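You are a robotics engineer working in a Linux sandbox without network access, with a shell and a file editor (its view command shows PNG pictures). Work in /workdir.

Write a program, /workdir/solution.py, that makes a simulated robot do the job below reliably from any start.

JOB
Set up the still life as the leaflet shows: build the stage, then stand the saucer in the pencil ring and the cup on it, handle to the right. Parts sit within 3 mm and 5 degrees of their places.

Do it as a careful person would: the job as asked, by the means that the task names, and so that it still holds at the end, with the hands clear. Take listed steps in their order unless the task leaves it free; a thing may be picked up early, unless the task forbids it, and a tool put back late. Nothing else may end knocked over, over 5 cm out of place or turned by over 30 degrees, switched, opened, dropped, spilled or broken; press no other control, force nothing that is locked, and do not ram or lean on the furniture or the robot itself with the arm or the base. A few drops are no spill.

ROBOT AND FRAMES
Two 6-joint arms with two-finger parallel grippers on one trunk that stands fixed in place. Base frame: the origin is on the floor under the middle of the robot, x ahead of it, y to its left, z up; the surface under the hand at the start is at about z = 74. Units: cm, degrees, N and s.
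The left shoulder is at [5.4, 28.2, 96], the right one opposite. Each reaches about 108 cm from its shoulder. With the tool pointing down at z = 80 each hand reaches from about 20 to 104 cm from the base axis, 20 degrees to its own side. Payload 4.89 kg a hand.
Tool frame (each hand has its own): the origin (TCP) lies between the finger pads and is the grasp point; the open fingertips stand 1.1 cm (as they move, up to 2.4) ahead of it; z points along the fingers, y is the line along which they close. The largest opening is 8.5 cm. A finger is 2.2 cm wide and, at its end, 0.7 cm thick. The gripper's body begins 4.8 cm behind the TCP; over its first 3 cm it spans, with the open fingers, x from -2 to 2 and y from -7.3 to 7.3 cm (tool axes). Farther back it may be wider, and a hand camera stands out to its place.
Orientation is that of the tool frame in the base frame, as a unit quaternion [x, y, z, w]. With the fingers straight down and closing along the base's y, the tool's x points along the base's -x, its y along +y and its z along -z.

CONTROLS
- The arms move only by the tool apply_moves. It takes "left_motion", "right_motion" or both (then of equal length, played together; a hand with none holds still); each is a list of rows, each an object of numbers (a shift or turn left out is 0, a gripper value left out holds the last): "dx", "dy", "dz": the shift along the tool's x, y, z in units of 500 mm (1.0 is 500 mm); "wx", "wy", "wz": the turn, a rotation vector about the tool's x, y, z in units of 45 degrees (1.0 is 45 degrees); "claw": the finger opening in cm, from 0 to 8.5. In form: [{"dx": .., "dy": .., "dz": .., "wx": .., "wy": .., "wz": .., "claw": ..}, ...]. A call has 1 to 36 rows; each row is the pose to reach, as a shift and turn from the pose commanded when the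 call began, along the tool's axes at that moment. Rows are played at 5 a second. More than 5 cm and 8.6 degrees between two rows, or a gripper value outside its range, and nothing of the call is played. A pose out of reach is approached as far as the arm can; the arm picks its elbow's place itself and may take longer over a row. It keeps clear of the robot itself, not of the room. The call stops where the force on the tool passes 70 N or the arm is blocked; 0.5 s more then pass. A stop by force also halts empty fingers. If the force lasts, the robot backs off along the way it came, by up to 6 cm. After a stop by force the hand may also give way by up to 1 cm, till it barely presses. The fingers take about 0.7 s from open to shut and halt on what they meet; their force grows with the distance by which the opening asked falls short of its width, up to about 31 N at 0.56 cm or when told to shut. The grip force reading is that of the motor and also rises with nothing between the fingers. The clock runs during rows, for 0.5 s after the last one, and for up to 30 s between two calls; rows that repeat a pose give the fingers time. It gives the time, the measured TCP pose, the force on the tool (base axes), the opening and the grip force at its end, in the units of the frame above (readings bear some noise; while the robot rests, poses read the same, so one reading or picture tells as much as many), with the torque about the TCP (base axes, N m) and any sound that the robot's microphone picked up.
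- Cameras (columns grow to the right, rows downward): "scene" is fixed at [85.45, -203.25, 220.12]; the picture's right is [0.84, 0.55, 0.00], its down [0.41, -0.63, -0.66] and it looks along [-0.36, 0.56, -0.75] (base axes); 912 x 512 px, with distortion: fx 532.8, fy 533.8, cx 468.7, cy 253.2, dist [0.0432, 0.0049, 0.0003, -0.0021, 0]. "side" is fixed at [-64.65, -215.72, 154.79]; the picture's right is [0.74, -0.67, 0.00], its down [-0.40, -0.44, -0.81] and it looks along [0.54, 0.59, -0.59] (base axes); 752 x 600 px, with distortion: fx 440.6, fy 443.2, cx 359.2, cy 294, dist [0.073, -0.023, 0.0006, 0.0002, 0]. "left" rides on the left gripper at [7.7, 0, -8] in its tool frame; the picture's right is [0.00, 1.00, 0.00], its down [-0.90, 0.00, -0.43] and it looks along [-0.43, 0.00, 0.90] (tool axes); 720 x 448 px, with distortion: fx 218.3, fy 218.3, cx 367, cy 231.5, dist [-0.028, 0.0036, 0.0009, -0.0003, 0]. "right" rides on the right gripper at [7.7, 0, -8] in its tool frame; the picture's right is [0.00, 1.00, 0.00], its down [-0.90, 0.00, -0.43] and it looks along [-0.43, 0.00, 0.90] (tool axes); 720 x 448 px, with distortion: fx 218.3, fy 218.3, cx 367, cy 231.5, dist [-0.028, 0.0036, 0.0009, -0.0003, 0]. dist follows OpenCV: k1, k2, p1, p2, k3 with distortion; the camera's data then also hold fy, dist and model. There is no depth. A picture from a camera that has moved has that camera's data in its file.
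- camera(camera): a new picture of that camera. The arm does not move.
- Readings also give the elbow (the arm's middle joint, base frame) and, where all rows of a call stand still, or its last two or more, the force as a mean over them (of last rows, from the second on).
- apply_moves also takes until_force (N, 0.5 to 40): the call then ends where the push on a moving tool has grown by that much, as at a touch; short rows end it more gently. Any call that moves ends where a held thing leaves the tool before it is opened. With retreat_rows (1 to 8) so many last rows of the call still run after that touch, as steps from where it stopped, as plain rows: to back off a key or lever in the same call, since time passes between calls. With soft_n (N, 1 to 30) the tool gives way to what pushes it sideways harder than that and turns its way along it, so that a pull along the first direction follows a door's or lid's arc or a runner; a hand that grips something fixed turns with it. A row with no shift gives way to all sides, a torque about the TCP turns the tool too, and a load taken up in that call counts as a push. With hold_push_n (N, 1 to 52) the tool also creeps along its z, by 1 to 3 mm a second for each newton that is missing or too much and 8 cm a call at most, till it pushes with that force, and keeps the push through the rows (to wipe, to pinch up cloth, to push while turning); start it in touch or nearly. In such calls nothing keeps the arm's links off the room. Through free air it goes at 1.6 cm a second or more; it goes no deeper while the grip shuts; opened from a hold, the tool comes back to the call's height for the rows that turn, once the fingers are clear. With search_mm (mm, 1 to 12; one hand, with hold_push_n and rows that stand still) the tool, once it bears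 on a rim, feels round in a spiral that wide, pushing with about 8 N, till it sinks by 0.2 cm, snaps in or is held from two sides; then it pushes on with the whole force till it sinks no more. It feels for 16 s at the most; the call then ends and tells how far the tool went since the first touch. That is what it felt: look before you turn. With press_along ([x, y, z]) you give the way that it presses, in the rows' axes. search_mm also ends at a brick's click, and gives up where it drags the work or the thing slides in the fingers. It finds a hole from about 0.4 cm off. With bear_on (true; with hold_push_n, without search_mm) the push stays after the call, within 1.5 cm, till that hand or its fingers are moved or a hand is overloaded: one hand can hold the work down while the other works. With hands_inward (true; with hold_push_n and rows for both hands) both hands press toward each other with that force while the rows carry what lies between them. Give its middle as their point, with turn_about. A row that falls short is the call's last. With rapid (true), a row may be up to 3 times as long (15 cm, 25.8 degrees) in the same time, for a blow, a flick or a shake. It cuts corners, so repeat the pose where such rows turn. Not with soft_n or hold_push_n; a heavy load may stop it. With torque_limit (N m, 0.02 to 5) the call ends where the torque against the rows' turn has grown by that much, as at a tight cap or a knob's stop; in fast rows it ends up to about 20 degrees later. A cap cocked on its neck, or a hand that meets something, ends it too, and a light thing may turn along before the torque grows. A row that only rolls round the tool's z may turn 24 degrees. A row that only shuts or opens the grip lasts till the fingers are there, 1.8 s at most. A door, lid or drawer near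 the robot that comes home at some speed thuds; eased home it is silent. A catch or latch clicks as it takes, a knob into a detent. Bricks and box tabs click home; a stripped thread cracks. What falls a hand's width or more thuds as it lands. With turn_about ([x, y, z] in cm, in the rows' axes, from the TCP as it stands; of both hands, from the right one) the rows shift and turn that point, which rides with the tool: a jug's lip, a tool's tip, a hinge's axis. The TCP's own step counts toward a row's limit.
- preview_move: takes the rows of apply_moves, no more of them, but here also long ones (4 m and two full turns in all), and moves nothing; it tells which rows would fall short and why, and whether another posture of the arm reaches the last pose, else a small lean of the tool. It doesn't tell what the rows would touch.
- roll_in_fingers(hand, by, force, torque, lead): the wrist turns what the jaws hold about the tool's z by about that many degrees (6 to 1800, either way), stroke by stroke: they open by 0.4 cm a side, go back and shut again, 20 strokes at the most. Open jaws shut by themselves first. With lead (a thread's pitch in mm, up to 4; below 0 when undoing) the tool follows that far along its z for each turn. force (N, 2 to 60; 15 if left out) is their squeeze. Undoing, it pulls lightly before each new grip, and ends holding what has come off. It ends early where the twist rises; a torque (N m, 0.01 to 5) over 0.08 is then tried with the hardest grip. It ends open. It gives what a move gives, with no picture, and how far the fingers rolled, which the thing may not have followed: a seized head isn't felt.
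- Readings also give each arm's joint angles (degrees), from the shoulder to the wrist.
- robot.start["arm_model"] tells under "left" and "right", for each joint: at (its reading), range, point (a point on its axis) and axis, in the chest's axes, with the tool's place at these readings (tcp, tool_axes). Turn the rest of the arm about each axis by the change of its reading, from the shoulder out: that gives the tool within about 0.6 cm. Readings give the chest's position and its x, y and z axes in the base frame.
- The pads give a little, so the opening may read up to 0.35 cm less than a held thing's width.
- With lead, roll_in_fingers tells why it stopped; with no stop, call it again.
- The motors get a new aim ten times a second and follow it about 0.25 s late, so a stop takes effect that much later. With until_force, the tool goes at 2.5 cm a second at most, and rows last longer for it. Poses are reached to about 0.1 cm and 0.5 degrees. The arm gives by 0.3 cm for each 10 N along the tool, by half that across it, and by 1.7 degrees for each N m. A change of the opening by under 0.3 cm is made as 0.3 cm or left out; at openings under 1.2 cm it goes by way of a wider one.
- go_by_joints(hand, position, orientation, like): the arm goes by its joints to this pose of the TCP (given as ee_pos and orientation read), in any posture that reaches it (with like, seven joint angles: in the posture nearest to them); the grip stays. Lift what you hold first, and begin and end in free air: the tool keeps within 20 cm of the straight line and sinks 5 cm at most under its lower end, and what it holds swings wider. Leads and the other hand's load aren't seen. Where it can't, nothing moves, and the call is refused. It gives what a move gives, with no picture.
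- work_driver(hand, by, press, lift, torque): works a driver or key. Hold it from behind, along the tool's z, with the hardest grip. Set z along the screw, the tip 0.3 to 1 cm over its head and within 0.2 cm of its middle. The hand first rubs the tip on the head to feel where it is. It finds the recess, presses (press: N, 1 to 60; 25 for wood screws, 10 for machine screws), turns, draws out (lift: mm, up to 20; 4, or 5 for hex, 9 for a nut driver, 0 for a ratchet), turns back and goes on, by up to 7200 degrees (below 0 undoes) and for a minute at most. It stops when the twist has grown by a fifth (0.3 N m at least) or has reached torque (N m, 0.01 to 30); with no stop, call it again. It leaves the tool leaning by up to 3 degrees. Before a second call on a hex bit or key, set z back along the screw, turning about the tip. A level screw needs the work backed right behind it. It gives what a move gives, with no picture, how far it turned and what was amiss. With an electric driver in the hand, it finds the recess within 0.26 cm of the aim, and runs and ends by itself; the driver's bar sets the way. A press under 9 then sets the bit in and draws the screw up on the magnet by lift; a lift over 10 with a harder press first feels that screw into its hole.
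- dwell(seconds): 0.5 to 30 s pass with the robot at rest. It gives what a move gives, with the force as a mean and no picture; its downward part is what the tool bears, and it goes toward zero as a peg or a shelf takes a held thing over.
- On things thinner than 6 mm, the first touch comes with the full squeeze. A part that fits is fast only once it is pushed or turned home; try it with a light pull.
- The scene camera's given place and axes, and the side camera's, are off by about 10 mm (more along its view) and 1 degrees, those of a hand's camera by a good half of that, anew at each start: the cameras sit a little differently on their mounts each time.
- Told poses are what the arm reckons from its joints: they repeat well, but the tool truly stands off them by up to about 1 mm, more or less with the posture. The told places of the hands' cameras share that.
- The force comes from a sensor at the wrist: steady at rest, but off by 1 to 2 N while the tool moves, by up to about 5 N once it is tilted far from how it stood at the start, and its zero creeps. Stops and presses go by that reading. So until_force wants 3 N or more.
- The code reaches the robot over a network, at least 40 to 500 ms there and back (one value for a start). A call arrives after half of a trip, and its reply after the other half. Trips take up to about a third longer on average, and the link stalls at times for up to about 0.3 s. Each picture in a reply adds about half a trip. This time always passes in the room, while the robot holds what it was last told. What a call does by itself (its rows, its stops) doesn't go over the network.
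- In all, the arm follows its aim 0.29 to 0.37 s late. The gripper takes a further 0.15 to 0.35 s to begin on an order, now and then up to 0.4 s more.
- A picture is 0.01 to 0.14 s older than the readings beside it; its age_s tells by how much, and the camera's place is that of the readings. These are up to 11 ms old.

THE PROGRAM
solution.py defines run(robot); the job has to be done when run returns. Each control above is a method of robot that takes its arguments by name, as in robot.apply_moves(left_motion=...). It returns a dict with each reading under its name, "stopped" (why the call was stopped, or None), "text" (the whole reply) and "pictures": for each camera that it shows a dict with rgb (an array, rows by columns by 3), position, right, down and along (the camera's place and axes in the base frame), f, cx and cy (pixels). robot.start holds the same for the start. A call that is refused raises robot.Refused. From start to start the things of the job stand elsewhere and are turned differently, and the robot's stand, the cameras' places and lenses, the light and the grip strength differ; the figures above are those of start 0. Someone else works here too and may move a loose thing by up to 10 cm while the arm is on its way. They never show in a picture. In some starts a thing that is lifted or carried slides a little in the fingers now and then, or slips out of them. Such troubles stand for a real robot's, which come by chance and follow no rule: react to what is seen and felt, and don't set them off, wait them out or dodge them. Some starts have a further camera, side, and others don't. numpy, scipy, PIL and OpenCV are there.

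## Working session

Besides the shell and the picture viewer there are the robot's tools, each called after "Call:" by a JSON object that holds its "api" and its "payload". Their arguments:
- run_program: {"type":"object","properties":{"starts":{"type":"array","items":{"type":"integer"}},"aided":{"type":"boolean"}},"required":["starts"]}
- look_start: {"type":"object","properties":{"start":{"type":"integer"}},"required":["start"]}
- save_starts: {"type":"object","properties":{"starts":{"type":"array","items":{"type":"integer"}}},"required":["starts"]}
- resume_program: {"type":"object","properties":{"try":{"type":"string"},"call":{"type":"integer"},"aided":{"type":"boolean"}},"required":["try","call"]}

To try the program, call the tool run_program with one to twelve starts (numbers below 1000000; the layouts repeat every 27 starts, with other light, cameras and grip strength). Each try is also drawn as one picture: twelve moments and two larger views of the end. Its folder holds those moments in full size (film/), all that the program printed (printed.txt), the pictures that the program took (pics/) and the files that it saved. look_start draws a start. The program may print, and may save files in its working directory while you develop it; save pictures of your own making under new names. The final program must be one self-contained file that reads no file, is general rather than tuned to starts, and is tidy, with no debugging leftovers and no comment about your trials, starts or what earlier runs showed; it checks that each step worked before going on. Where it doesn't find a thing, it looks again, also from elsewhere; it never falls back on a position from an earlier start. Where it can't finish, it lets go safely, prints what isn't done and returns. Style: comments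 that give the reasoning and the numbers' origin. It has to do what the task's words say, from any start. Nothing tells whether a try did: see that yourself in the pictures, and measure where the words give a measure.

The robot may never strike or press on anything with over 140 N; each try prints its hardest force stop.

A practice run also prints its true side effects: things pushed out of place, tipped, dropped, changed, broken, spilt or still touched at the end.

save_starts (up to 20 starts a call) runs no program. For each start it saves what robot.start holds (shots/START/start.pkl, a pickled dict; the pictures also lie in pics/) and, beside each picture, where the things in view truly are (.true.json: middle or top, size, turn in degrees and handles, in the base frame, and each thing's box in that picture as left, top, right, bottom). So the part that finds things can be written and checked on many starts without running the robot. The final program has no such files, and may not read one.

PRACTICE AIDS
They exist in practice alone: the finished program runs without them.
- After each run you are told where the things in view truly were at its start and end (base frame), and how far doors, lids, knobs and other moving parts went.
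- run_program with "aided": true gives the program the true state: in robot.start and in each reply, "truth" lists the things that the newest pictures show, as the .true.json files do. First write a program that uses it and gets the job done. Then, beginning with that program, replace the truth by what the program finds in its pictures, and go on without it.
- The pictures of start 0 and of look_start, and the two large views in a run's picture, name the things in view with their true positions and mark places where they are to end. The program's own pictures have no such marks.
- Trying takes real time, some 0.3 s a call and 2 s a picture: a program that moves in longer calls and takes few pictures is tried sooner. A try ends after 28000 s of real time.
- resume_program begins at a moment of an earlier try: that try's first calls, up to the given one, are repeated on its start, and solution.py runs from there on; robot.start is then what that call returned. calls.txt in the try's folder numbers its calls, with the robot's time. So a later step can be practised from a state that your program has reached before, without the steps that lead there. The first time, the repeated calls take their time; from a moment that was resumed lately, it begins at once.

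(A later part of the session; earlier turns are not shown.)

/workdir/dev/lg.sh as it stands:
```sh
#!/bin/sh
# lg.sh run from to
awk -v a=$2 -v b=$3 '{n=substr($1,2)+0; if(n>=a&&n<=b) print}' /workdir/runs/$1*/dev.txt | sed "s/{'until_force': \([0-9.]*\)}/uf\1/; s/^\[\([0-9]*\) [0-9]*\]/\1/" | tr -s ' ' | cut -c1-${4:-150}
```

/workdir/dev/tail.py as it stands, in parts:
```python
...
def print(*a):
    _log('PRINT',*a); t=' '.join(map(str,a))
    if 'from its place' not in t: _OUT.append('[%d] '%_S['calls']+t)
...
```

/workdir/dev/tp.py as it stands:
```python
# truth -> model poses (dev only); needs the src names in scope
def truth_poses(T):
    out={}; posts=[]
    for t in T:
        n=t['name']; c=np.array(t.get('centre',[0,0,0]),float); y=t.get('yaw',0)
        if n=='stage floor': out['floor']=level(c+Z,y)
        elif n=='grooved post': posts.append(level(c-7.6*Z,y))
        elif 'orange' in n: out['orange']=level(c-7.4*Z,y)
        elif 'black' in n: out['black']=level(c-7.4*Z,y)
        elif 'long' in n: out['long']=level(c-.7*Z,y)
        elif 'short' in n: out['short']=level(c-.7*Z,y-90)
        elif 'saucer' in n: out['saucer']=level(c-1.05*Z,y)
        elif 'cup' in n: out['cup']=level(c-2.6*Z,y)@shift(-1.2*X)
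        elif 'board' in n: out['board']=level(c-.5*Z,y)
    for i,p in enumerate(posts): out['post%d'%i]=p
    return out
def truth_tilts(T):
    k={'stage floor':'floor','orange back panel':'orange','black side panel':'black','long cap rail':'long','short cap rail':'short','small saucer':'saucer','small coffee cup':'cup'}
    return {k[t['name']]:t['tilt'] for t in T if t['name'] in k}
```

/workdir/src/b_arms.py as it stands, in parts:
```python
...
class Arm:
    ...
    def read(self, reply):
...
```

View /tmp/v/a.png

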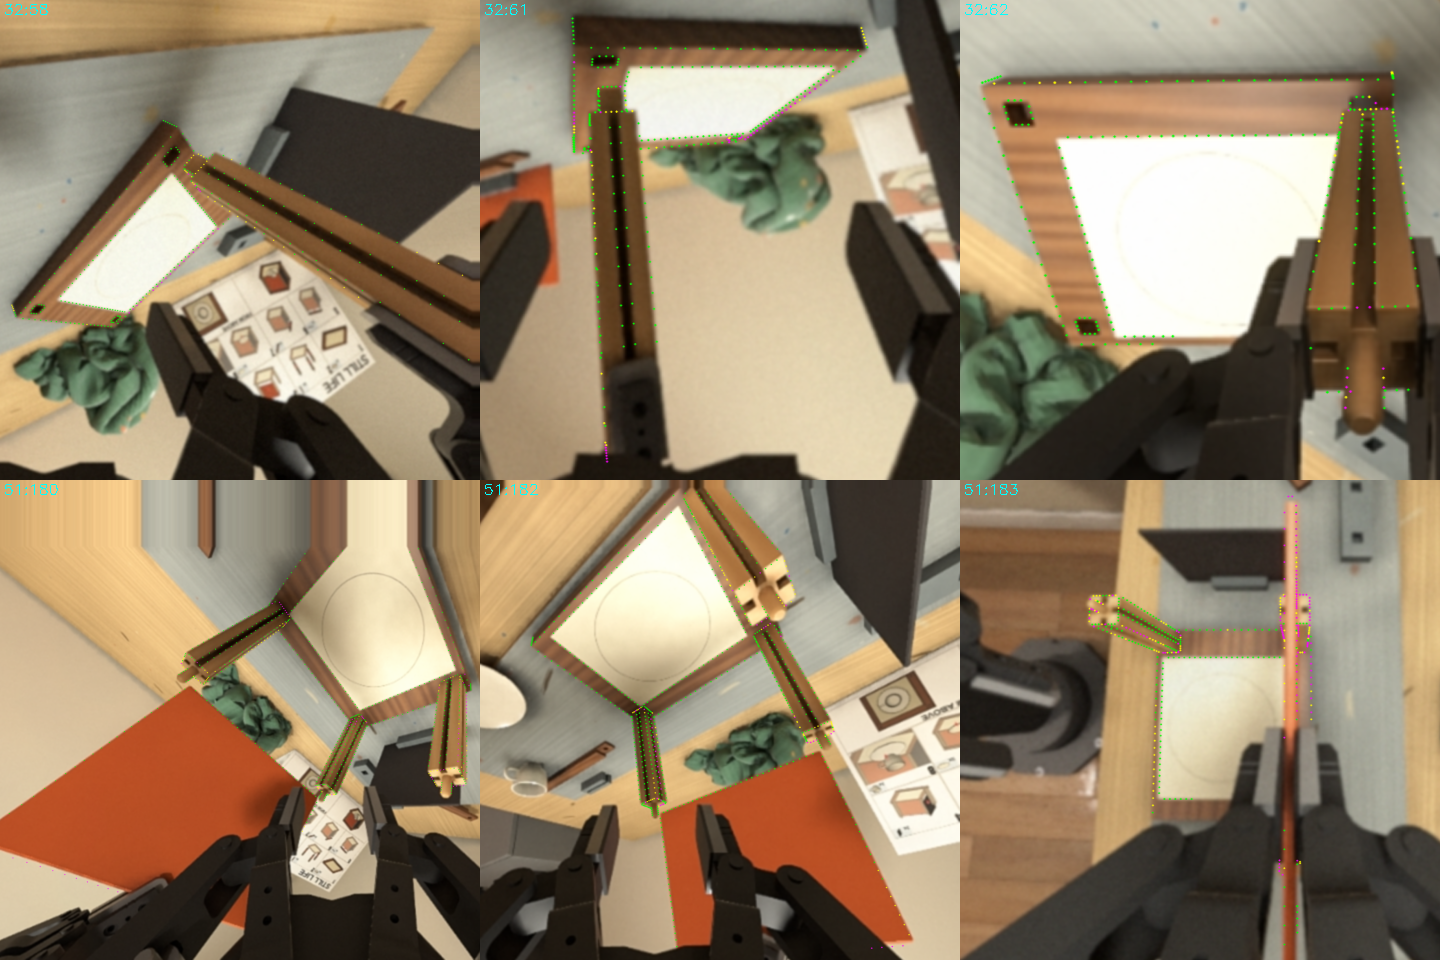

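```bash
cd /workdir; cat > dev/taps.py <<'E'
import glob,re,sys,collections,numpy as np
S=collections.defaultdict(list); Fz=collections.defaultdict(list); E=collections.defaultdict(list)
for d in sorted(sum((glob.glob('/workdir/runs/'+a+'*/dev.txt') for a in sys.argv[1:]),[])):
    L=open(d).read().splitlines(); part=None; seq=''
    for i,l in enumerate(L):
        if '=== mount' in l: part=l.split('mount ')[1].split()[0]
        m=re.findall(r'err \[([^]]*)\]',l)
        if len(m)==2 and 'aligned' in ' '.join(L[i+1:i+3]): E[part].append(np.array(m[0].split(),float)-np.array(m[1].split(),float))
        if 'aligned' in L[i-1] and "'until_force': " in l and part not in('cup','saucer'): seq+='x' if 'stopped' in l else 'o'
        if ("'until_force': 15" in l or 'does not go in' in l) and seq: S[part].append(seq); seq=''
        if "'until_force': 20" in l: Fz[part].append(round(float(re.search(r'F \[([^]]*)\]',l)[1].split()[2])))
for k in S: print(k,dict(collections.Counter(S[k])),Fz[k] if k in('orange','black') else '')
for k in E: print(k,'rel err mean',np.mean(E[k],0).round(2),'sd',np.std(E[k],0).round(2))
E
python3 dev/taps.py 011 012 014; dev/lg.sh 014_start6 186 200 135 | sed 's/stopped in row \([0-9]*\).*/STOP \1/' | tail -12; dev/lg.sh 014_start4 226 237 135 | sed 's/stopped in row \([0-9]*\).*/STOP \1/' | tail -8
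```

```text
post {'o': 63, 'xxo': 1, 'xxxxo': 1} 
orange {'oo': 20, 'xxoo': 1} [0, 0, -1, 0, 1, 2, -1, 0, -1, 0, 1, -1, -1, -1, 15, -1, 0, -1, -1, 0, 1]
black {'oo': 21} [-1, 0, 0, 0, -1, 0, -1, 0, -1, 0, -1, -1, 0, 0, 0, 0, 0, 9, 0, -1, -1]
long {'oo': 20} 
short {'oo': 19} 
post rel err mean [-0.02  0.03 -0.03] sd [0.05 0.05 0.05]
orange rel err mean [-0.05  0.01  0.1 ] sd [0.06 0.07 0.05]
black rel err mean [-0.06  0.01  0.08] sd [0.09 0.06 0.04]
long rel err mean [ 0.04 -0.74  1.62] sd [0.38 3.24 6.86]
short rel err mean [-0.07  0.04  0.06] sd [0.06 0.05 0.04]
saucer rel err mean [-0.03 -0.01 -0.12] sd [0.06 0.05 0.04]
cup rel err mean [-0.05 -0.01 -0.04] sd [0.04 0.05 0.09]
190 fit#51 [187, 189, 190] [0.69] floor err [ 0.15 -0.04 0.06] [-0. -0. 0.3]
190 fit#52 [187, 189, 190] [0.76] black err [-0.04 -0. 0.18] [-0.3 0.1 0.3]
190 fit#53 [187, 189, 190] [0.73 0.81 0.59 0.6 0.52] black err [-0.02 0.03 0.14] [-0. -0.1 0.2] floor err [ 0.16 -0.02 0.06] [-0. -0. 0
193 aligned [0.03 0.03 0.02] at [80.5 11.98 92.6 ]
194 l 9 uf4 [ 74.46 11.74 106.5 ] F [ 0.6 0.8 -0.8] T [-0.12 0.05 0.02] gap 0.4 
195 aligned [0.01 0.02 0. ] at [66.55 11.18 92.55]
196 l 9 uf4 [ 74.64 11.73 105.37] F [ 0.3 0.6 -1.1] T [-0.12 0.04 0.03] gap 0.4 
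197 l 9 uf15 [ 73.64 11.58 105.43] F [ 0.8 0.3 -0.9] T [-0.06 0.11 0.02] gap 0.4 
198 l 29 uf20 [73.61 11.54 92.48] F [-3.5 0.5 8.9] T [-0.03 -0.12 0.04] gap 0.4 
199 l 18 uf8 [73.62 11.51 92.47] F [-0.2 0.5 0.7] T [-0.08 -0.05 0.02] gap 0.4 STOP 6
200 PRINT once more: the black side panel does not go home
230 r 9 uf4 [80.6 7.82 96.06] F [-0.7 -2.5 -0.7] T [ 0.36 -0.09 -0.04] gap 2.4 
231 r 7 uf15 [80.48 7.93 96.16] F [-0.5 -1.5 -1. ] T [ 0.25 -0.09 -0.03] gap 2.4 
232 r 3 uf20 [80.47 7.93 95.91] F [-0.2 -1. -0.7] T [ 0.14 -0.04 -0.02] gap 2.4 
233 r 12 uf8 [80.45 7.92 95.28] F [-0.8 -1.5 4.8] T [ 0.21 -0.07 -0.04] gap 2.4 
234 r 4 3.5 [80.44 7.92 95.28] F [-0.7 -1.7 -0.4] T [ 0.26 -0.12 -0.03] gap 3.52 
237 fit#64 [236, 237] [0.58 0.66] long err [0.06 0.32 0.38] [ 0.8 0.2 -0.5] floor err [-0.08 0.01 0.19] [-0. -0. -0.]
237 PRINT the long cap rail is 2.1 mm aside, 1.9 mm up and 1.0 degrees from its place
237 PRINT trouble: the long cap rail is not in its place
```

```bash
cd /workdir && wc -l src/*.py && cat build.sh && cat src/f_job.py
```

```text
   497 src/a_shapes.py
   128 src/b_arms.py
   590 src/c_vision.py
   286 src/d_planning.py
   251 src/e_hands.py
   316 src/f_job.py
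  2068 total
#!/bin/sh
cd /workdir
if [ "$1" = dev ]; then cat src/?_*.py dev/tp.py dev/tail.py $2 > solution.py; else cat src/?_*.py > solution.py; fi
python3 -m py_compile solution.py && wc -l solution.py
# -------------------------------------------------------------------------------- the job

STAGGER = 1.0   # a part with two ends to enter leads by this much with the first


class Builder(Surveyor):
    """Takes the parts to their places."""

    def grasp(self, arm, part, tool, hold):
        """Close the fingers on a part, after a last look that it is still there."""
        shape = part.shape
        before, back = part.pose, shift(-shape.approach * Z)
        self.park(self.other(arm))
        self.grip(arm, shape.opening)
        self.travel(arm, tool @ back)
        if not part.is_tall:
            self.glance(arm, part)
        tool = part.pose @ inverse(before) @ tool
        self.move(arm, tool @ back, 1.0)
        if not self.move(arm, tool, 0.5, until_force=8) or effort(arm.pose, tool) < 0.6:
            self.grip(arm, 0)
            if shape.width / 2 - 0.3 < arm.gap < shape.width + 0.6:
                arm.load, arm.hold = part, hold
                return
            self.grip(arm, shape.opening)
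        self.move(arm, arm.pose @ back, 1.0)
        raise Trouble(f"the fingers missed the {part.name}")

    def pick(self, arm, part, tool, hold):
        self.grasp(arm, part, tool, hold)
        if self.move(arm, shift(RISE * Z) @ arm.pose, 0.5, until_force=30):
            self.release(arm)
            raise Trouble(f"the {part.name} does not come free")

    def release(self, arm):
        shape, arm.load = arm.load.shape, None
        self.grip(arm, shape.opening)
        self.move(arm, arm.pose @ shift(-shape.approach * Z), 1.0)

    def align(self, arm, pose, point, tolerance):
        """Bring the load to a pose, and one point of it finely so.

        The arm moves in steps of a mm and half a degree. Slight turns about the point make
        these steps fall otherwise, until the readings have the point where it belongs.
        """
        aim = apply(pose, point)
        self.move(arm, pose @ inverse(arm.hold), 0.8)
        for attempt in range(9):
            error = apply(arm.load.pose, point) - aim
            if (np.abs(error @ pose[:3, :2]) < tolerance).all():
                break
            stir = turn(RANDOM.uniform(-0.4, 0.4, 3) * (attempt in (2, 5)), aim)
            self.move(arm, shift(-0.8 * error) @ stir @ arm.pose, 0.8)

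    def measure_load(self, arm, views):
        """Measure the load and the stage in the same views, and so against each other."""
        scene, part = self.scene, arm.load
        self.find_stage(views)
        told, results = part.pose, []
        for double in part.shape.doubles if part in (scene.long_rail, scene.short_rail) else [np.eye(4)]:
            part.pose = told @ double
            quality, = fit([Body([part], 0.35, 0.5, 4, 3, centre=place(arm.pose))], views, scene)
            results.append((quality, part.pose))
        quality, part.pose = max(results, key=lambda result: result[0])
        if quality < 0.3:
            part.pose = told
            raise Trouble(f"the {part.name} does not sit in the fingers as it did")
        # A post has play in its socket, so each may lean and be turned a little.
        posts = [Body([post], 0.04, 0.02, 0.3, 1.5, centre=post.at) for post in scene.mounted[:3]]
        fit([Body([part], 0.2, 0.2, 2, 2), Body([scene.floor], 0.2, 0, 0, 0.5), *posts], views, scene, snap=False)
        arm.hold = inverse(arm.pose) @ part.pose

    def hover(self, arm, seat):
        """Hold the load over its seat, where the other hand's camera helps to measure it."""
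        scene, part = self.scene, arm.load
        up = shift((part.shape.depth + HOVER) * Z)
        for _ in range(3):
            goal = scene.floor.pose @ seat
            tool = goal @ inverse(arm.hold)
            self.travel(arm, up @ tool)
            points = [apply(shift(z * Z) @ goal, mouth) for _, mouth in part.shape.entries for z in (0.3, 1.5, HOVER)]
            points = np.array(points) if points else spread(part.hull, 12)
            views = self.look(self.other(arm), points, 2, (15, 28), (20, 60), through=[part],
                              keep_clear=[tool, tool @ shift(-part.shape.approach * Z)])
            self.measure_load(arm, views + [self.view(arm)])
            if pose_error(part.pose, up @ scene.floor.pose @ seat, part.shape)[0] < 1.5:
                return
            self.park(self.other(arm))
        raise Trouble(f"the {part.name} does not come to rest over its place")

    def enter(self, arm, goal):
        """Feel the load's ends into their mouths, one after the other.

        Returns the goal, shifted to where the mouths proved to be.
        """
        scene, part = self.scene, arm.load
        points, mouths = (np.array(column) for column in zip(*part.shape.entries))
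        mouths = apply(goal, mouths)
        pose = goal
        if len(points) > 1:
            for mouth in mouths:
                post = min(scene.posts, key=lambda post: length(post.at - mouth))
                socket = min(SOCKETS, key=lambda at: length(apply(scene.floor.pose, at) - mouth))
                upright = pose_error(post.pose, scene.floor.pose @ shift(socket), post.shape)[1]
                mouth[:] = apply(post.pose @ inverse(upright), mouth)
            pose = turn(swing(goal[:3, :3] @ (points[1] - points[0]), mouths[1] - mouths[0] + STAGGER * Z)) @ goal
        found, tolerance = ORIGIN, np.array([0.06, 0.03 if part.shape.width < 1 else 0.06])
        for point, mouth in zip(points, mouths):
            for offset in found + part.shape.feel @ goal[:3, :3].T:
                pose = shift(mouth + offset + 0.3 * Z - apply(pose, point)) @ pose
                self.align(arm, pose, point, tolerance)
                start, force = arm.pose, arm.force
                stopped = self.move(arm, shift(-0.65 * Z) @ start, 0.1, until_force=4)
                if not stopped and (arm.force - force)[2] < 3:
                    found = offset
                    break
                self.move(arm, start, 0.3)
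            else:
                self.move(arm, shift(HOVER * Z + STAGGER * Z) @ arm.pose, 0.5)
                raise Trouble(f"the {part.name} does not go in")
        return shift(found) @ goal

    def set_in(self, arm, seat):
        """Take the load to a seat on the floor, lower it until it is home, and let go."""
        scene, part = self.scene, arm.load
        self.hover(arm, seat)
        goal = scene.floor.pose @ seat
        if part.shape.entries:
            goal = self.enter(arm, goal) @ shift(part.shape.bias)
            self.move(arm, shift((part.shape.depth - 0.9) * Z) @ goal @ inverse(arm.hold), 0.2, until_force=15)
        else:
            self.align(arm, shift(0.7 * Z) @ goal, ORIGIN, 0.04)
        # Fast to just over home, then slowly, since a stop takes effect 0.3 s late.
        for left, step, force in ((0.7, 0.5, 20), (-0.35, 0.1, 8 if part.shape.entries else 3)):
            down = part.at[2] - goal[2, 3] - left
            if down > 0.1 and self.move(arm, shift(-down * Z) @ arm.pose, step, until_force=force):
                break
        if part.at[2] - goal[2, 3] > 0.4:
            self.move(arm, shift((goal[2, 3] + part.shape.depth + HOVER - part.at[2]) * Z) @ arm.pose, 0.5)
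            raise Trouble(f"the {part.name} does not go home")
        self.release(arm)

    def misplaced(self, parts, views):
        """Measure parts against the floor, and return those that are not in their places."""
        scene, wrong = self.scene, []
        rest = [thing for thing in scene.stage() if thing not in parts]
        bodies = [Body([part], 0.25, 0.1, 1, 3) for part in parts] + [Body(rest, 0.2, 0, 0, 0.5)]
        for part, quality in zip(parts, fit(bodies, views, scene)):
            goal = min(scene.goals(part), key=lambda goal: effort(goal, part.pose))
            off = part.middle - apply(goal, part.shape.middle)
            turned = tilt_of(part.pose) if part is scene.saucer else length(turn_between(part.pose, goal))
            print(f"the {part.name} is {10 * length(off[:2]):.1f} mm aside, {10 * off[2]:.1f} mm up "
                  f"and {turned:.1f} degrees from its place")
            # The job allows 3 mm and 5 degrees. Heights are measured less well than the rest.
            if quality < LIKELY or length(off * [1, 1, 0.7]) > 0.25 or turned > 4:
                wrong.append(part)
        return wrong

    def check(self, arm, part):
        """Look at a part that has been set down, and count it as done if it is in its place."""
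        if part.shape.entries:
            views = [self.view(each) for each in self.arms]
        else:
            views = self.look_at(arm, part, 2, (18, 26), (35, 70))
        if self.misplaced([part], views):
            raise Trouble(f"the {part.name} is not in its place")
        self.scene.mounted.append(part)

    def set_aside(self, arm, spots):
        """Lay the load down on the first of the spots that suits the way in which it is held."""
        part = arm.load
        tools = np.reshape(spots, (-1, 4, 4)) @ inverse(arm.hold)
        cost = setting_strain(Room(self.scene, arm), part.shape, shift(0.3 * Z) @ tools) + 0.3 * np.arange(len(tools))
        if not np.isfinite(cost).any():
            raise Trouble(f"there is no spot on which to lay the {part.name}")
        tool = tools[cost.argmin()]
        self.park(self.other(arm))
        self.travel(arm, shift(HOVER * Z) @ tool)
        self.move(arm, shift(-0.4 * Z) @ tool, 0.2, until_force=3)
        self.release(arm)

    def nudge(self, part):
        """Push a part that the fingers cannot get round to where they can."""
        plan = plan_push(self.scene, self.arms, part)
        if not plan:
            raise Trouble(f"the {part.name} lies where the fingers cannot take it")
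        arm, start, stroke = plan
        self.park(self.other(arm))
        self.grip(arm, 0)
        self.travel(arm, shift(RISE * Z) @ start)
        if self.move(arm, start, 0.3, until_force=4):
            self.move(arm, shift(0.15 * Z) @ arm.pose, 0.3)
        first = place(arm.pose)
        self.move(arm, shift(stroke) @ arm.pose, 0.3, until_force=6)
        part.pose = shift(place(arm.pose) - first - RUN_UP * unit(stroke)) @ part.pose
        self.move(arm, shift(-unit(stroke)) @ arm.pose, 0.2, until_force=6)
        self.move(arm, shift(RISE * Z) @ arm.pose, 1.0)

    def restage(self, part):
        """Lay a part that cannot go to its place in one go to where it can."""
        scene, pose, spots = self.scene, part.pose, free_spots(self.scene, part)
        handy = []
        for part.pose in spots[:20]:
            if plan_move(scene, self.arms, part, scene.goals(part)):
                handy.append(part.pose)
        part.pose = pose
        plan = plan_move(scene, self.arms, part, handy) or plan_move(scene, self.arms, part, spots)
        if not plan:
            self.nudge(part)
            return
        arm, tool, hold, spot = plan
        self.pick(arm, part, tool, hold)
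        self.set_aside(arm, [spot])

    def mount(self, part):
        scene = self.scene
        self.inspect(part)
        plan = plan_move(scene, self.arms, part, scene.goals(part))
        if not plan:
            self.restage(part)
            return
        arm, tool, hold, goal = plan
        seat = inverse(scene.floor.pose) @ goal
        self.pick(arm, part, tool, hold)
        for tries_left in (2, 1, 0):
            try:
                self.set_in(arm, seat)
                break
            except Trouble as trouble:
                if not (tries_left and arm.load):
                    raise
                print("once more:", trouble)
        self.check(arm, part)

    def turn_floor(self):
        """Slide and turn the floor by its first post until it faces the robot."""
        scene, floor, post = self.scene, self.scene.floor, self.scene.mounted[0]
        end = None
        for _ in range(4):
            path = floor_path(scene, self.arms[1])
            if path is None or effort(floor.pose, path[-1] if end is None else end) < 2:
                return
            end, strokes = path[-1], []
            for arm in self.arms:
                room = Room(scene, arm, without=[post])
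                for tool, hold, cost in zip(*ways_to_pick(scene, arm, post)):
                    if tool[2, 2] < -0.8:
                        tools = path @ inverse(floor.pose) @ tool
                        count = 3 * np.argmin(np.r_[np.isfinite(room.strain(tools[::3], post.shape.opening, back=post.shape.approach)), False]) - 2
                        count = len(tools) if count > len(tools) - 3 else count
                        strokes.append((count - 3 * cost + 30 * (count == len(tools)), arm, tools[:count], inverse(hold)))
            if not strokes:
                return
            _, arm, tools, hold = max(strokes, key=lambda stroke: stroke[0])
            self.grasp(arm, post, tools[0], hold)
            start = arm.pose
            stopped = self.play(arm, tools @ inverse(tools[0]) @ start)
            # The tenon has 3 degrees of play. A turn each way leaves the floor in its middle.
            last = arm.pose
            for angle in () if stopped else (3.5, -3.5, 0):
                self.move(arm, turn(angle * Z, post.at) @ last, 0.6)
            floor.pose = level(apply(arm.pose @ inverse(start), floor.at) * [1, 1, 0] + floor.at * Z,
                               yaw_of(arm.pose @ inverse(start) @ floor.pose))
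            self.release(arm)
            views = self.look_at(arm, floor, 2, (24, 34), (45, 80))
            fit([Body([floor], 0.6, 0, 0, 3), Body([post], 0.3, 0.1, 1, 2)], views, scene)

    def let_go(self):
        """Lay down what the hands hold, and take them clear."""
        for arm in self.arms:
            try:
                if arm.load:
                    self.set_aside(arm, free_spots(self.scene, arm.load))
            except Trouble:
                if arm.load:
                    self.move(arm, shift((BENCH_Z - arm.load.hull[:, 2].min()) * Z) @ arm.pose, 0.3, until_force=4)
                    self.release(arm)
        for arm in self.arms:
            self.park(arm)

    def attempt(self, step, done, tries):
        """Repeat a step until it is done, with empty hands and a new look after any trouble."""
        troubled = False
        for _ in range(tries):
            try:
                if troubled:
                    self.let_go()
                    self.review()
                troubled = False
                step()
                if done():
                    return True
            except Trouble as trouble:
                print("trouble:", trouble)
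                troubled = True
        return False

    def build(self):
        scene = self.scene
        self.survey()
        for part in scene.parts:
            if not self.attempt(lambda: self.mount(part), lambda: part in scene.mounted, 8):
                return
            if len(scene.mounted) == 1:
                self.attempt(self.turn_floor, lambda: True, 3)


def run(robot):
    builder = Builder(robot)
    try:
        builder.build()
        builder.let_go()
    except Trouble as trouble:
        print("giving up:", trouble)
    missing = [part.name for part in builder.scene.loose()]
    print("not in place: " + ", ".join(missing) if missing else "the still life is set up")
```

```bash
cd /workdir && cat src/e_hands.py src/b_arms.py
```

```text
# ---------------------------------------------------------------------- moving and looking

FOUND = 0.35    # a right pose has 0.4 to 0.9 of its edges borne out, a wrong one 0.3 at most
LIKELY = 0.25   # enough to keep clear of a place, and to have a closer look at it


class Hands:
    """Moves the arms clear of the scene, and takes pictures."""

    def __init__(self, robot):
        self.robot, self.scene = robot, Scene()
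        self.arms = [Arm(name, robot.start) for name in ("left", "right")]

    def other(self, arm):
        return self.arms[arm is self.arms[0]]

    def room(self, arm, other_poses=()):
        return Room(self.scene, arm, other=self.other(arm), other_poses=other_poses)

    def call(self, arm, rows, **options):
        """Play rows and take the readings. Returns why the call stopped, or None."""
        try:
            reply = self.robot.apply_moves(**{arm.name + "_motion": rows}, **options)
        except self.robot.Refused as refusal:
            raise Trouble(f"a move was refused: {refusal}") from refusal
        for each in self.arms:
            each.read(reply)
        load, stopped = arm.load, reply["stopped"]
        if load and ("left the tool" in str(stopped) or arm.gap < load.shape.width / 2 - 0.3):
            arm.load = load.pose = None
            raise Trouble(f"the {load.name} has slipped out of the fingers")
        return stopped

    def play(self, arm, poses, **options):
        """Move through poses. Returns why the arm stopped short, or None."""
        while len(poses):
            steps = inverse(arm.pose) @ poses[:34]
            turns = Rotation.from_matrix(steps[:, :3, :3]).as_rotvec(degrees=True)
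            count = np.argmax(np.r_[length(turns) > 160, True])
            rows = [dict(zip(("dx", "dy", "dz", "wx", "wy", "wz"), row))
                    for row in np.c_[place(steps) / 50, turns / 45][:count].tolist()]
            # Two rows at rest let the arm catch up, so that readings and pictures are steady.
            stopped = self.call(arm, rows + 2 * rows[-1:], **options)
            if stopped or effort(arm.pose, poses[count - 1]) > 1.6:
                return stopped or "it fell short"
            poses = poses[count:]
        return None

    def move(self, arm, goal, step, **options):
        """Go straight to a pose, by `step` cm a row."""
        return self.play(arm, arm.line(arm.pose, goal, step), **options)

    def grip(self, arm, opening):
        self.call(arm, [{"claw": opening}] * 4)

    def go(self, room, goal):
        """Go to a pose by a clear way; False if there is none."""
        arm = room.arm
        legs = room.route(goal, step=2.5 if arm.load else 4.0)
        if not legs:
            return False
        # A row at rest at each bend keeps the arm from cutting the corner.
        poses = np.concatenate([[arm.pose]] + [part for leg in legs for part in (leg, leg[-1:])])
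        stopped = self.play(arm, poses[1:])
        if stopped:
            self.move(arm, poses[max(effort(arm.pose, poses).argmin() - 2, 0)], 1.0)
            raise Trouble(f"the {arm.name} arm stopped on its way: {stopped}")
        return True

    def travel(self, arm, goal):
        if not self.go(self.room(arm), goal):
            if not self.other(arm).load:
                self.park(self.other(arm))
            if not self.go(self.room(arm), goal):
                raise Trouble(f"there is no clear way for the {arm.name} arm")

    def park(self, arm):
        """Take a hand up and back to its own side, from where it overlooks the bench."""
        rest = tool_pose([62, 38 * arm.side, BENCH_Z + 38])
        if effort(arm.pose, rest) > 2 and not self.go(self.room(arm), rest):
            self.move(arm, shift(5 * Z) @ arm.pose @ shift(-4 * Z), 0.5, until_force=12)
            self.go(self.room(arm), rest)

    def view(self, arm):
        return View(arm, self.other(arm), self.robot.camera(camera=arm.name)["pictures"][arm.name])

    def look(self, arm, points, count, distances, elevations, through=(), earlier=(), keep_clear=()):
        """Take up to `count` pictures of some points, each from another side."""
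        views = []
        for _ in range(count):
            room = self.room(arm, keep_clear)
            for pose in room.viewpoints(points, self.scene.screens(without=through),
                                        [*earlier, *views], distances, elevations):
                if self.go(room, pose):
                    views.append(self.view(arm))
                    break
        return views

    def look_at(self, arm, thing, count, distances, elevations, earlier=()):
        self.park(self.other(arm))
        return self.look(arm, spread(thing.hull, 16), count, distances, elevations, [thing], earlier)

    def overview(self, number):
        """A picture from high up by each hand: from the front, from the back or from the side."""
        x, y, height, yaw, lean = [(74, 24, 38, 0, (0, 0)), (84, 32, 31, -150, (22, 0)),
                                   (68, 38, 34, -70, (10, -15))][number % 3]
        for arm in self.arms:
            pose = tool_pose([x, y * arm.side, BENCH_Z + height], yaw * arm.side, (lean[0], lean[1] * arm.side))
            if self.scene.board.pose is None:
                self.move(arm, pose, 4.0)
            else:
                self.go(self.room(arm), self.room(arm).within_reach(pose))
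        return [self.view(arm) for arm in self.arms]


class Surveyor(Hands):
    """Finds the things and keeps their poses up to date."""

    def survey(self):
        scene, views = self.scene, []
        for number in range(3):
            try:
                views += self.overview(number)
                scene.find_ground(views)
            except Trouble as trouble:
                print("looking again:", trouble)
                continue
            if seek(scene.floor, views, scene, may_tilt=False) > FOUND:
                break
        else:
            raise Trouble("the stage floor was not found")
        self.find_racked(views)
        for arm in self.arms:
            self.calibrate(arm)
        views = self.overview(1) + self.overview(0)
        fit([Body([scene.board], 1.0, 0.3, 0, 1.0)], views, scene)
        # The floor lies on the board, and its height is known far better.
        scene.board.pose[2, 3] = scene.floor.at[2] - FLOOR_HEIGHT
        scene.bench.pose[2, 3] = scene.board.at[2] - BOARD_HEIGHT
        scene.backdrop.pose = scene.board.pose
        self.find_racked(views)
        self.update(views)

    def find_racked(self, views):
        """Posts and panels are first looked for in the board's rack and stands."""
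        racks = self.scene.racks()
        for part, pose in racks.items():
            part.pose = pose
        for part in racks:
            fit([Body([part], 0.4, 0.1, 2, 1.5, centre=part.at)], views, self.scene)

    def calibrate(self, arm):
        """Measure how a camera sits on its hand, from six views of the floor."""
        scene, floor, sightings = self.scene, self.scene.floor, []
        for _ in range(16):
            for view in self.look_at(arm, floor, 1, (22, 36), (50, 88), [view for view, _ in sightings]):
                before = floor.pose
                if fit([Body([floor], 0.8, 0.8, 1.0, 1.5)], [view], scene)[0] > 0.6:
                    sightings.append((view, floor.pose))
                    floor.pose = before
                else:
                    floor.pose = before
                    if has_gone(floor, [view], scene):
                        self.find_stage([view])
                        sightings = []
            if len(sightings) >= 6:
                mount = arm.mount
                pose, errors = calibrate(arm, sightings)
                if errors.max() < 0.5:
                    floor.pose = pose
                    return
                # The views disagree, so one is wrong or the floor was moved between them.
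                arm.mount = mount
                del sightings[errors.argmax()]
        raise Trouble(f"the {arm.name} camera could not be calibrated")

    def update(self, views):
        """Find those loose parts again that have been moved, or are not known."""
        scene = self.scene
        lying = [part for part in scene.loose() if all(arm.load is not part for arm in self.arms)]
        for part in lying:
            if part.pose is not None and has_gone(part, views, scene):
                part.pose = None
        for part in lying:
            if part.pose is None and seek(part, views, scene) < LIKELY:
                part.pose = None

    def find_stage(self, views):
        """Measure where the floor stands with all that is on it, seeking it if it was moved."""
        scene, floor = self.scene, self.scene.floor
        stage = scene.stage()
        if fit([Body(stage, 0.4, 0, 0, 1.5)], views, scene)[0] > FOUND and not has_gone(floor, views, scene):
            return
        before, poses = floor.pose, [thing.pose for thing in stage]
        for thing in scene.mounted:
            thing.pose = None
        found = seek(floor, views, scene, may_tilt=False) > FOUND
        motion = floor.pose @ inverse(before) if found else np.eye(4)
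        for thing, pose in zip(stage, poses):
            thing.pose = motion @ pose
        if not found:
            raise Trouble("the stage is not in sight")

    def review(self):
        """Look over the bench anew; the board is loose, and what is on it goes along with it."""
        scene, views = self.scene, self.overview(1) + self.overview(0)
        riders = [thing for thing in (scene.floor, *scene.parts) if thing.pose is not None
                  and thing.hull[:, 2].min() > scene.board.at[2] - 0.5]
        fit([Body([scene.board, *riders], 0.7, 0, 0, 0.7)], views, scene)
        self.update(views)

    def glance(self, arm, part):
        """Make sure from close by that a lying part has not been moved, and touch up its pose."""
        scene, before, middle, views = self.scene, part.pose, part.middle, [self.view(arm)]
        gone = has_gone(part, views, scene)
        quality, = fit([Body([part], 0.15, 0.03, 0.5, 1.0)], views, scene)
        refined = part.pose if quality > FOUND else before
        elsewhere = seek(part, views, scene) > max(quality + 0.2, 0.5)
        if gone or elsewhere and length(part.middle - middle) > 1.5:
            part.pose = None
            raise Trouble(f"the {part.name} has been moved")
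        part.pose = refined

    def inspect(self, part):
        """Measure a loose part from close by, after looking round for it if need be."""
        scene, views = self.scene, []
        for number in range(3):
            if part.pose is None:
                views += self.overview(number)
                self.update(views)
        if part.pose is None:
            raise Trouble(f"the {part.name} was not found")
        arm = self.arms[int(part.middle[1] < 0)]
        if part.is_tall:
            errors = (pose_error(part.pose, pose, part.shape) for pose in scene.haunts(part))
            part.pose = next((pose for error, pose in errors if error < 3), part.pose)
            views = self.look_at(arm, part, 2, (22, 30), (30, 70))
            quality, = fit([Body([part], 0.3, 0.05, 2, 1.5, centre=part.at)], views, scene)
        else:
            # Low views show at which end a rail has its lap, and how a cup lies.
            views = self.look_at(arm, part, 3, (16, 23), (32, 70))
            quality = 0
        if quality < FOUND and seek(part, views, scene) < FOUND:
            part.pose = None
            raise Trouble(f"the {part.name} is not where it was")
        scene.settle(part)
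        pose = part.pose
        self.update(views)
        part.pose = pose


# ----------------------------------------------------------------------------------- arms
# Link lengths and joint ranges are those of robot.start["arm_model"].

UPPER_ARM, FOREARM, WRIST_OFFSET, WRIST_LINK, HAND_LENGTH = 42.5, 39.2, 13.4, 10.0, 24.2
MOST_STRETCH = UPPER_ARM + FOREARM - 0.9    # leaves the elbow bent by 17 degrees
DOWN = frame(np.diag([-1.0, 1.0, -1.0]))
OPEN = 8.5


def fingertip(gap):
    """How far the fingertips stand ahead of the TCP: 1.1 when open, 2.4 when nearly shut."""
    return np.sqrt(5.7 ** 2 - (gap / 2 - 0.5) ** 2) - 3.25


def hand_spheres(gap):
    """Spheres (x, y, z, radius) in the tool frame that cover the gripper and its camera."""
    y, tip = gap / 2, fingertip(gap)
    finger = [(x, y + 0.37, tip - back, 0.37) for x in (-0.8, 0, 0.8) for back in (0.3, 1.0)]
    finger += [(x, y + 0.6, tip - back, 0.6) for x in (-0.6, 0.6) for back in (1.7, 2.5, 3.3)]
    finger += [(x, y + 1.2, tip - 4.4, 1.0) for x in (-1.0, 1.0)]
    for part in np.linspace(0, 1, 4):
        outer = (1 - part) * np.array([y + 2.2, tip - 5.1]) + part * np.array([5.8, -7.8])
        finger += [(x, *outer, 1.0) for x in (-0.5, 0.5)]
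    finger += [(1.0, y / 2 + 1.3, -5.2, 1.2), (-1.0, y / 2 + 1.3, -5.2, 1.2), (0, 4.6, -8.6, 1.7)]
    finger = np.array(finger)
    body = [(0, 0, -6.9, 2.1), (0, 0, -9.8, 4.0), (0, 0, -13, 4.2), (0, 0, -17, 4.4),
            (0, 0, -21, 4.6), (0, 0, -25.5, 4.8), (5, 0, -11.5, 1.8), (8.3, 0, -9.3, 2.8)]
    return np.vstack([finger, finger * [1, -1, 1, 1], body])


def tool_pose(at, yaw=0.0, lean=(0.0, 0.0)):
    """The tool pointing down, turned by yaw, its tip then swung toward base x and y by lean."""
    return shift(at) @ turn([lean[1], -lean[0], 0]) @ turn(Z * yaw) @ DOWN


class Arm:
    """One arm: its kinematics, its latest readings and what it holds."""

    def __init__(self, name, start):
        self.name = name
        self.side = 1 if name == "left" else -1
        self.base = np.add(start["chest position"], start["arm_model"][name]["point"][0])
        self.load = None        # the thing in the fingers
        self.hold = None        # its pose in the tool frame
        self.read(start)
        self.lens = Lens(start["pictures"][name])
        self.camera = inverse(self.pose) @ told_pose(start["pictures"][name])
        self.mount = np.eye(4)  # from the camera's told pose to its true one
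        self.grey = None        # the work board's colour as this camera shows it

    def read(self, reply):
        axes = Rotation.from_quat(reply[self.name + "_orientation"]).as_matrix()
        self.pose = frame(axes, reply[self.name + "_ee_pos"])
        self.gap = float(np.clip(reply[self.name + "_finger_gap"], 0, OPEN))
        self.force = np.array(reply[self.name + "_wrist_force"])
        self.torque = np.array(reply[self.name + "_ft_torque"])
        if self.load:
            self.load.pose = self.pose @ self.hold

    def posture(self, poses):
        """The joints for tool poses, with the elbow up and the wrist as it starts."""
        x, z = poses[:, :3, 0], poses[:, :3, 2]
        hand = place(poses) - HAND_LENGTH * z - self.base
        sideways = np.arcsin(np.minimum(1, WRIST_OFFSET / length(hand[:, :2])))
        heading = np.arctan2(hand[:, 1], hand[:, 0]) + self.side * sideways
        ahead = np.stack([np.cos(heading), np.sin(heading), 0 * heading], 1)
        left = np.cross(Z, ahead)
        link = unit(np.cross(z, left))
        wrist = hand - WRIST_LINK * link
        out, up = (wrist * ahead).sum(1), wrist[:, 2]
        stretch = np.hypot(out, up)
        bend = np.arccos(np.clip((stretch ** 2 - UPPER_ARM ** 2 - FOREARM ** 2)
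                                 / (2 * UPPER_ARM * FOREARM), -1, 1))
        lift = np.arctan2(out, up) - np.arctan2(FOREARM * np.sin(bend),
                                                UPPER_ARM + FOREARM * np.cos(bend))
        elbow = UPPER_ARM * (np.sin(lift)[:, None] * ahead + np.cos(lift)[:, None] * Z)
        return dict(
            stretch=stretch, outward=self.side * left,
            hand=hand + self.base, wrist=wrist + self.base, elbow=elbow + self.base,
            pitch=np.degrees(lift + bend + np.arctan2(link[:, 2], (link * ahead).sum(1))),
            slant=np.degrees(np.arcsin(np.clip((z * left).sum(1), -1, 1))),
            roll=self.side * np.degrees(np.arctan2((np.cross(link, x) * z).sum(1),
                                                   -(link * x).sum(1))))

    def reaches(self, poses, slack=0.0):
        """Which poses lie well inside the joints' ranges and away from the wrist's lock."""
        q = self.posture(np.reshape(poses, (-1, 4, 4)))
        return ((q["stretch"] < MOST_STRETCH + 0.5 * slack) & (q["stretch"] > 22)
                & (np.abs(q["roll"]) < 166 + 6 * slack) & (np.abs(q["slant"]) < 62 + 6 * slack)
                & (q["pitch"] > -50) & (q["pitch"] < 255))

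    def spheres(self, poses, gap):
        """Centres (pose, sphere, xyz) and radii that cover the whole arm; the camera is last."""
        poses = np.reshape(poses, (-1, 4, 4))
        q = self.posture(poses)
        knuckle = q["wrist"] + WRIST_OFFSET * q["outward"]
        inward = -13.8 * q["outward"]   # the upper arm runs inside the forearm
        links = [(q["hand"], q["wrist"], (0.4, 0.75, 1.1), 4.7),
                 (q["wrist"], knuckle, (0.35, 0.7, 1.03), 4.7),
                 (knuckle, q["elbow"], np.linspace(0.14, 1, 7), 4.8),
                 (q["elbow"], q["elbow"] + inward, (0.1, 0.55), 6.5),
                 (q["elbow"] + inward, self.base + inward, (0, 0.2, 0.4), 6.5)]
        centres = [a + part * (b - a) for a, b, parts, _ in links for part in parts]
        radii = [radius for _, _, parts, radius in links for _ in parts]
        hand = hand_spheres(gap)
        return (np.concatenate([np.stack(centres, 1), carried(poses, hand[:, :3])], 1),
                np.r_[radii, hand[:, 3]])

    def line(self, a, b, step=3.0):
        """Poses from a to b, rolling the way round that the last joint allows."""
        sway = swing(a[:3, 2], b[:3, 2])
        twist = turn_between(turn(sway) @ a, b) @ b[:3, 2]
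        for roll in (twist, twist - np.copysign(360, twist)):
            count = int(max(1, np.ceil(length(place(b) - place(a)) / step),
                            np.ceil(np.hypot(length(sway), roll) / min(7.5, 3 * step))))
            part = np.linspace(0, 1, count + 1)[:, None]
            poses = frames(rotations(part * sway) @ a[:3, :3] @ rotations(part * roll * Z),
                           place(a) + part * (place(b) - place(a)))
            if np.abs(np.diff(self.posture(poses)["roll"])).max() < 180:
                break
        return poses[1:]


def told_pose(picture):
    axes = np.column_stack([picture["right"], picture["down"], picture["along"]])
    return frame(Rotation.from_matrix(axes).as_matrix(), picture["position"])
```

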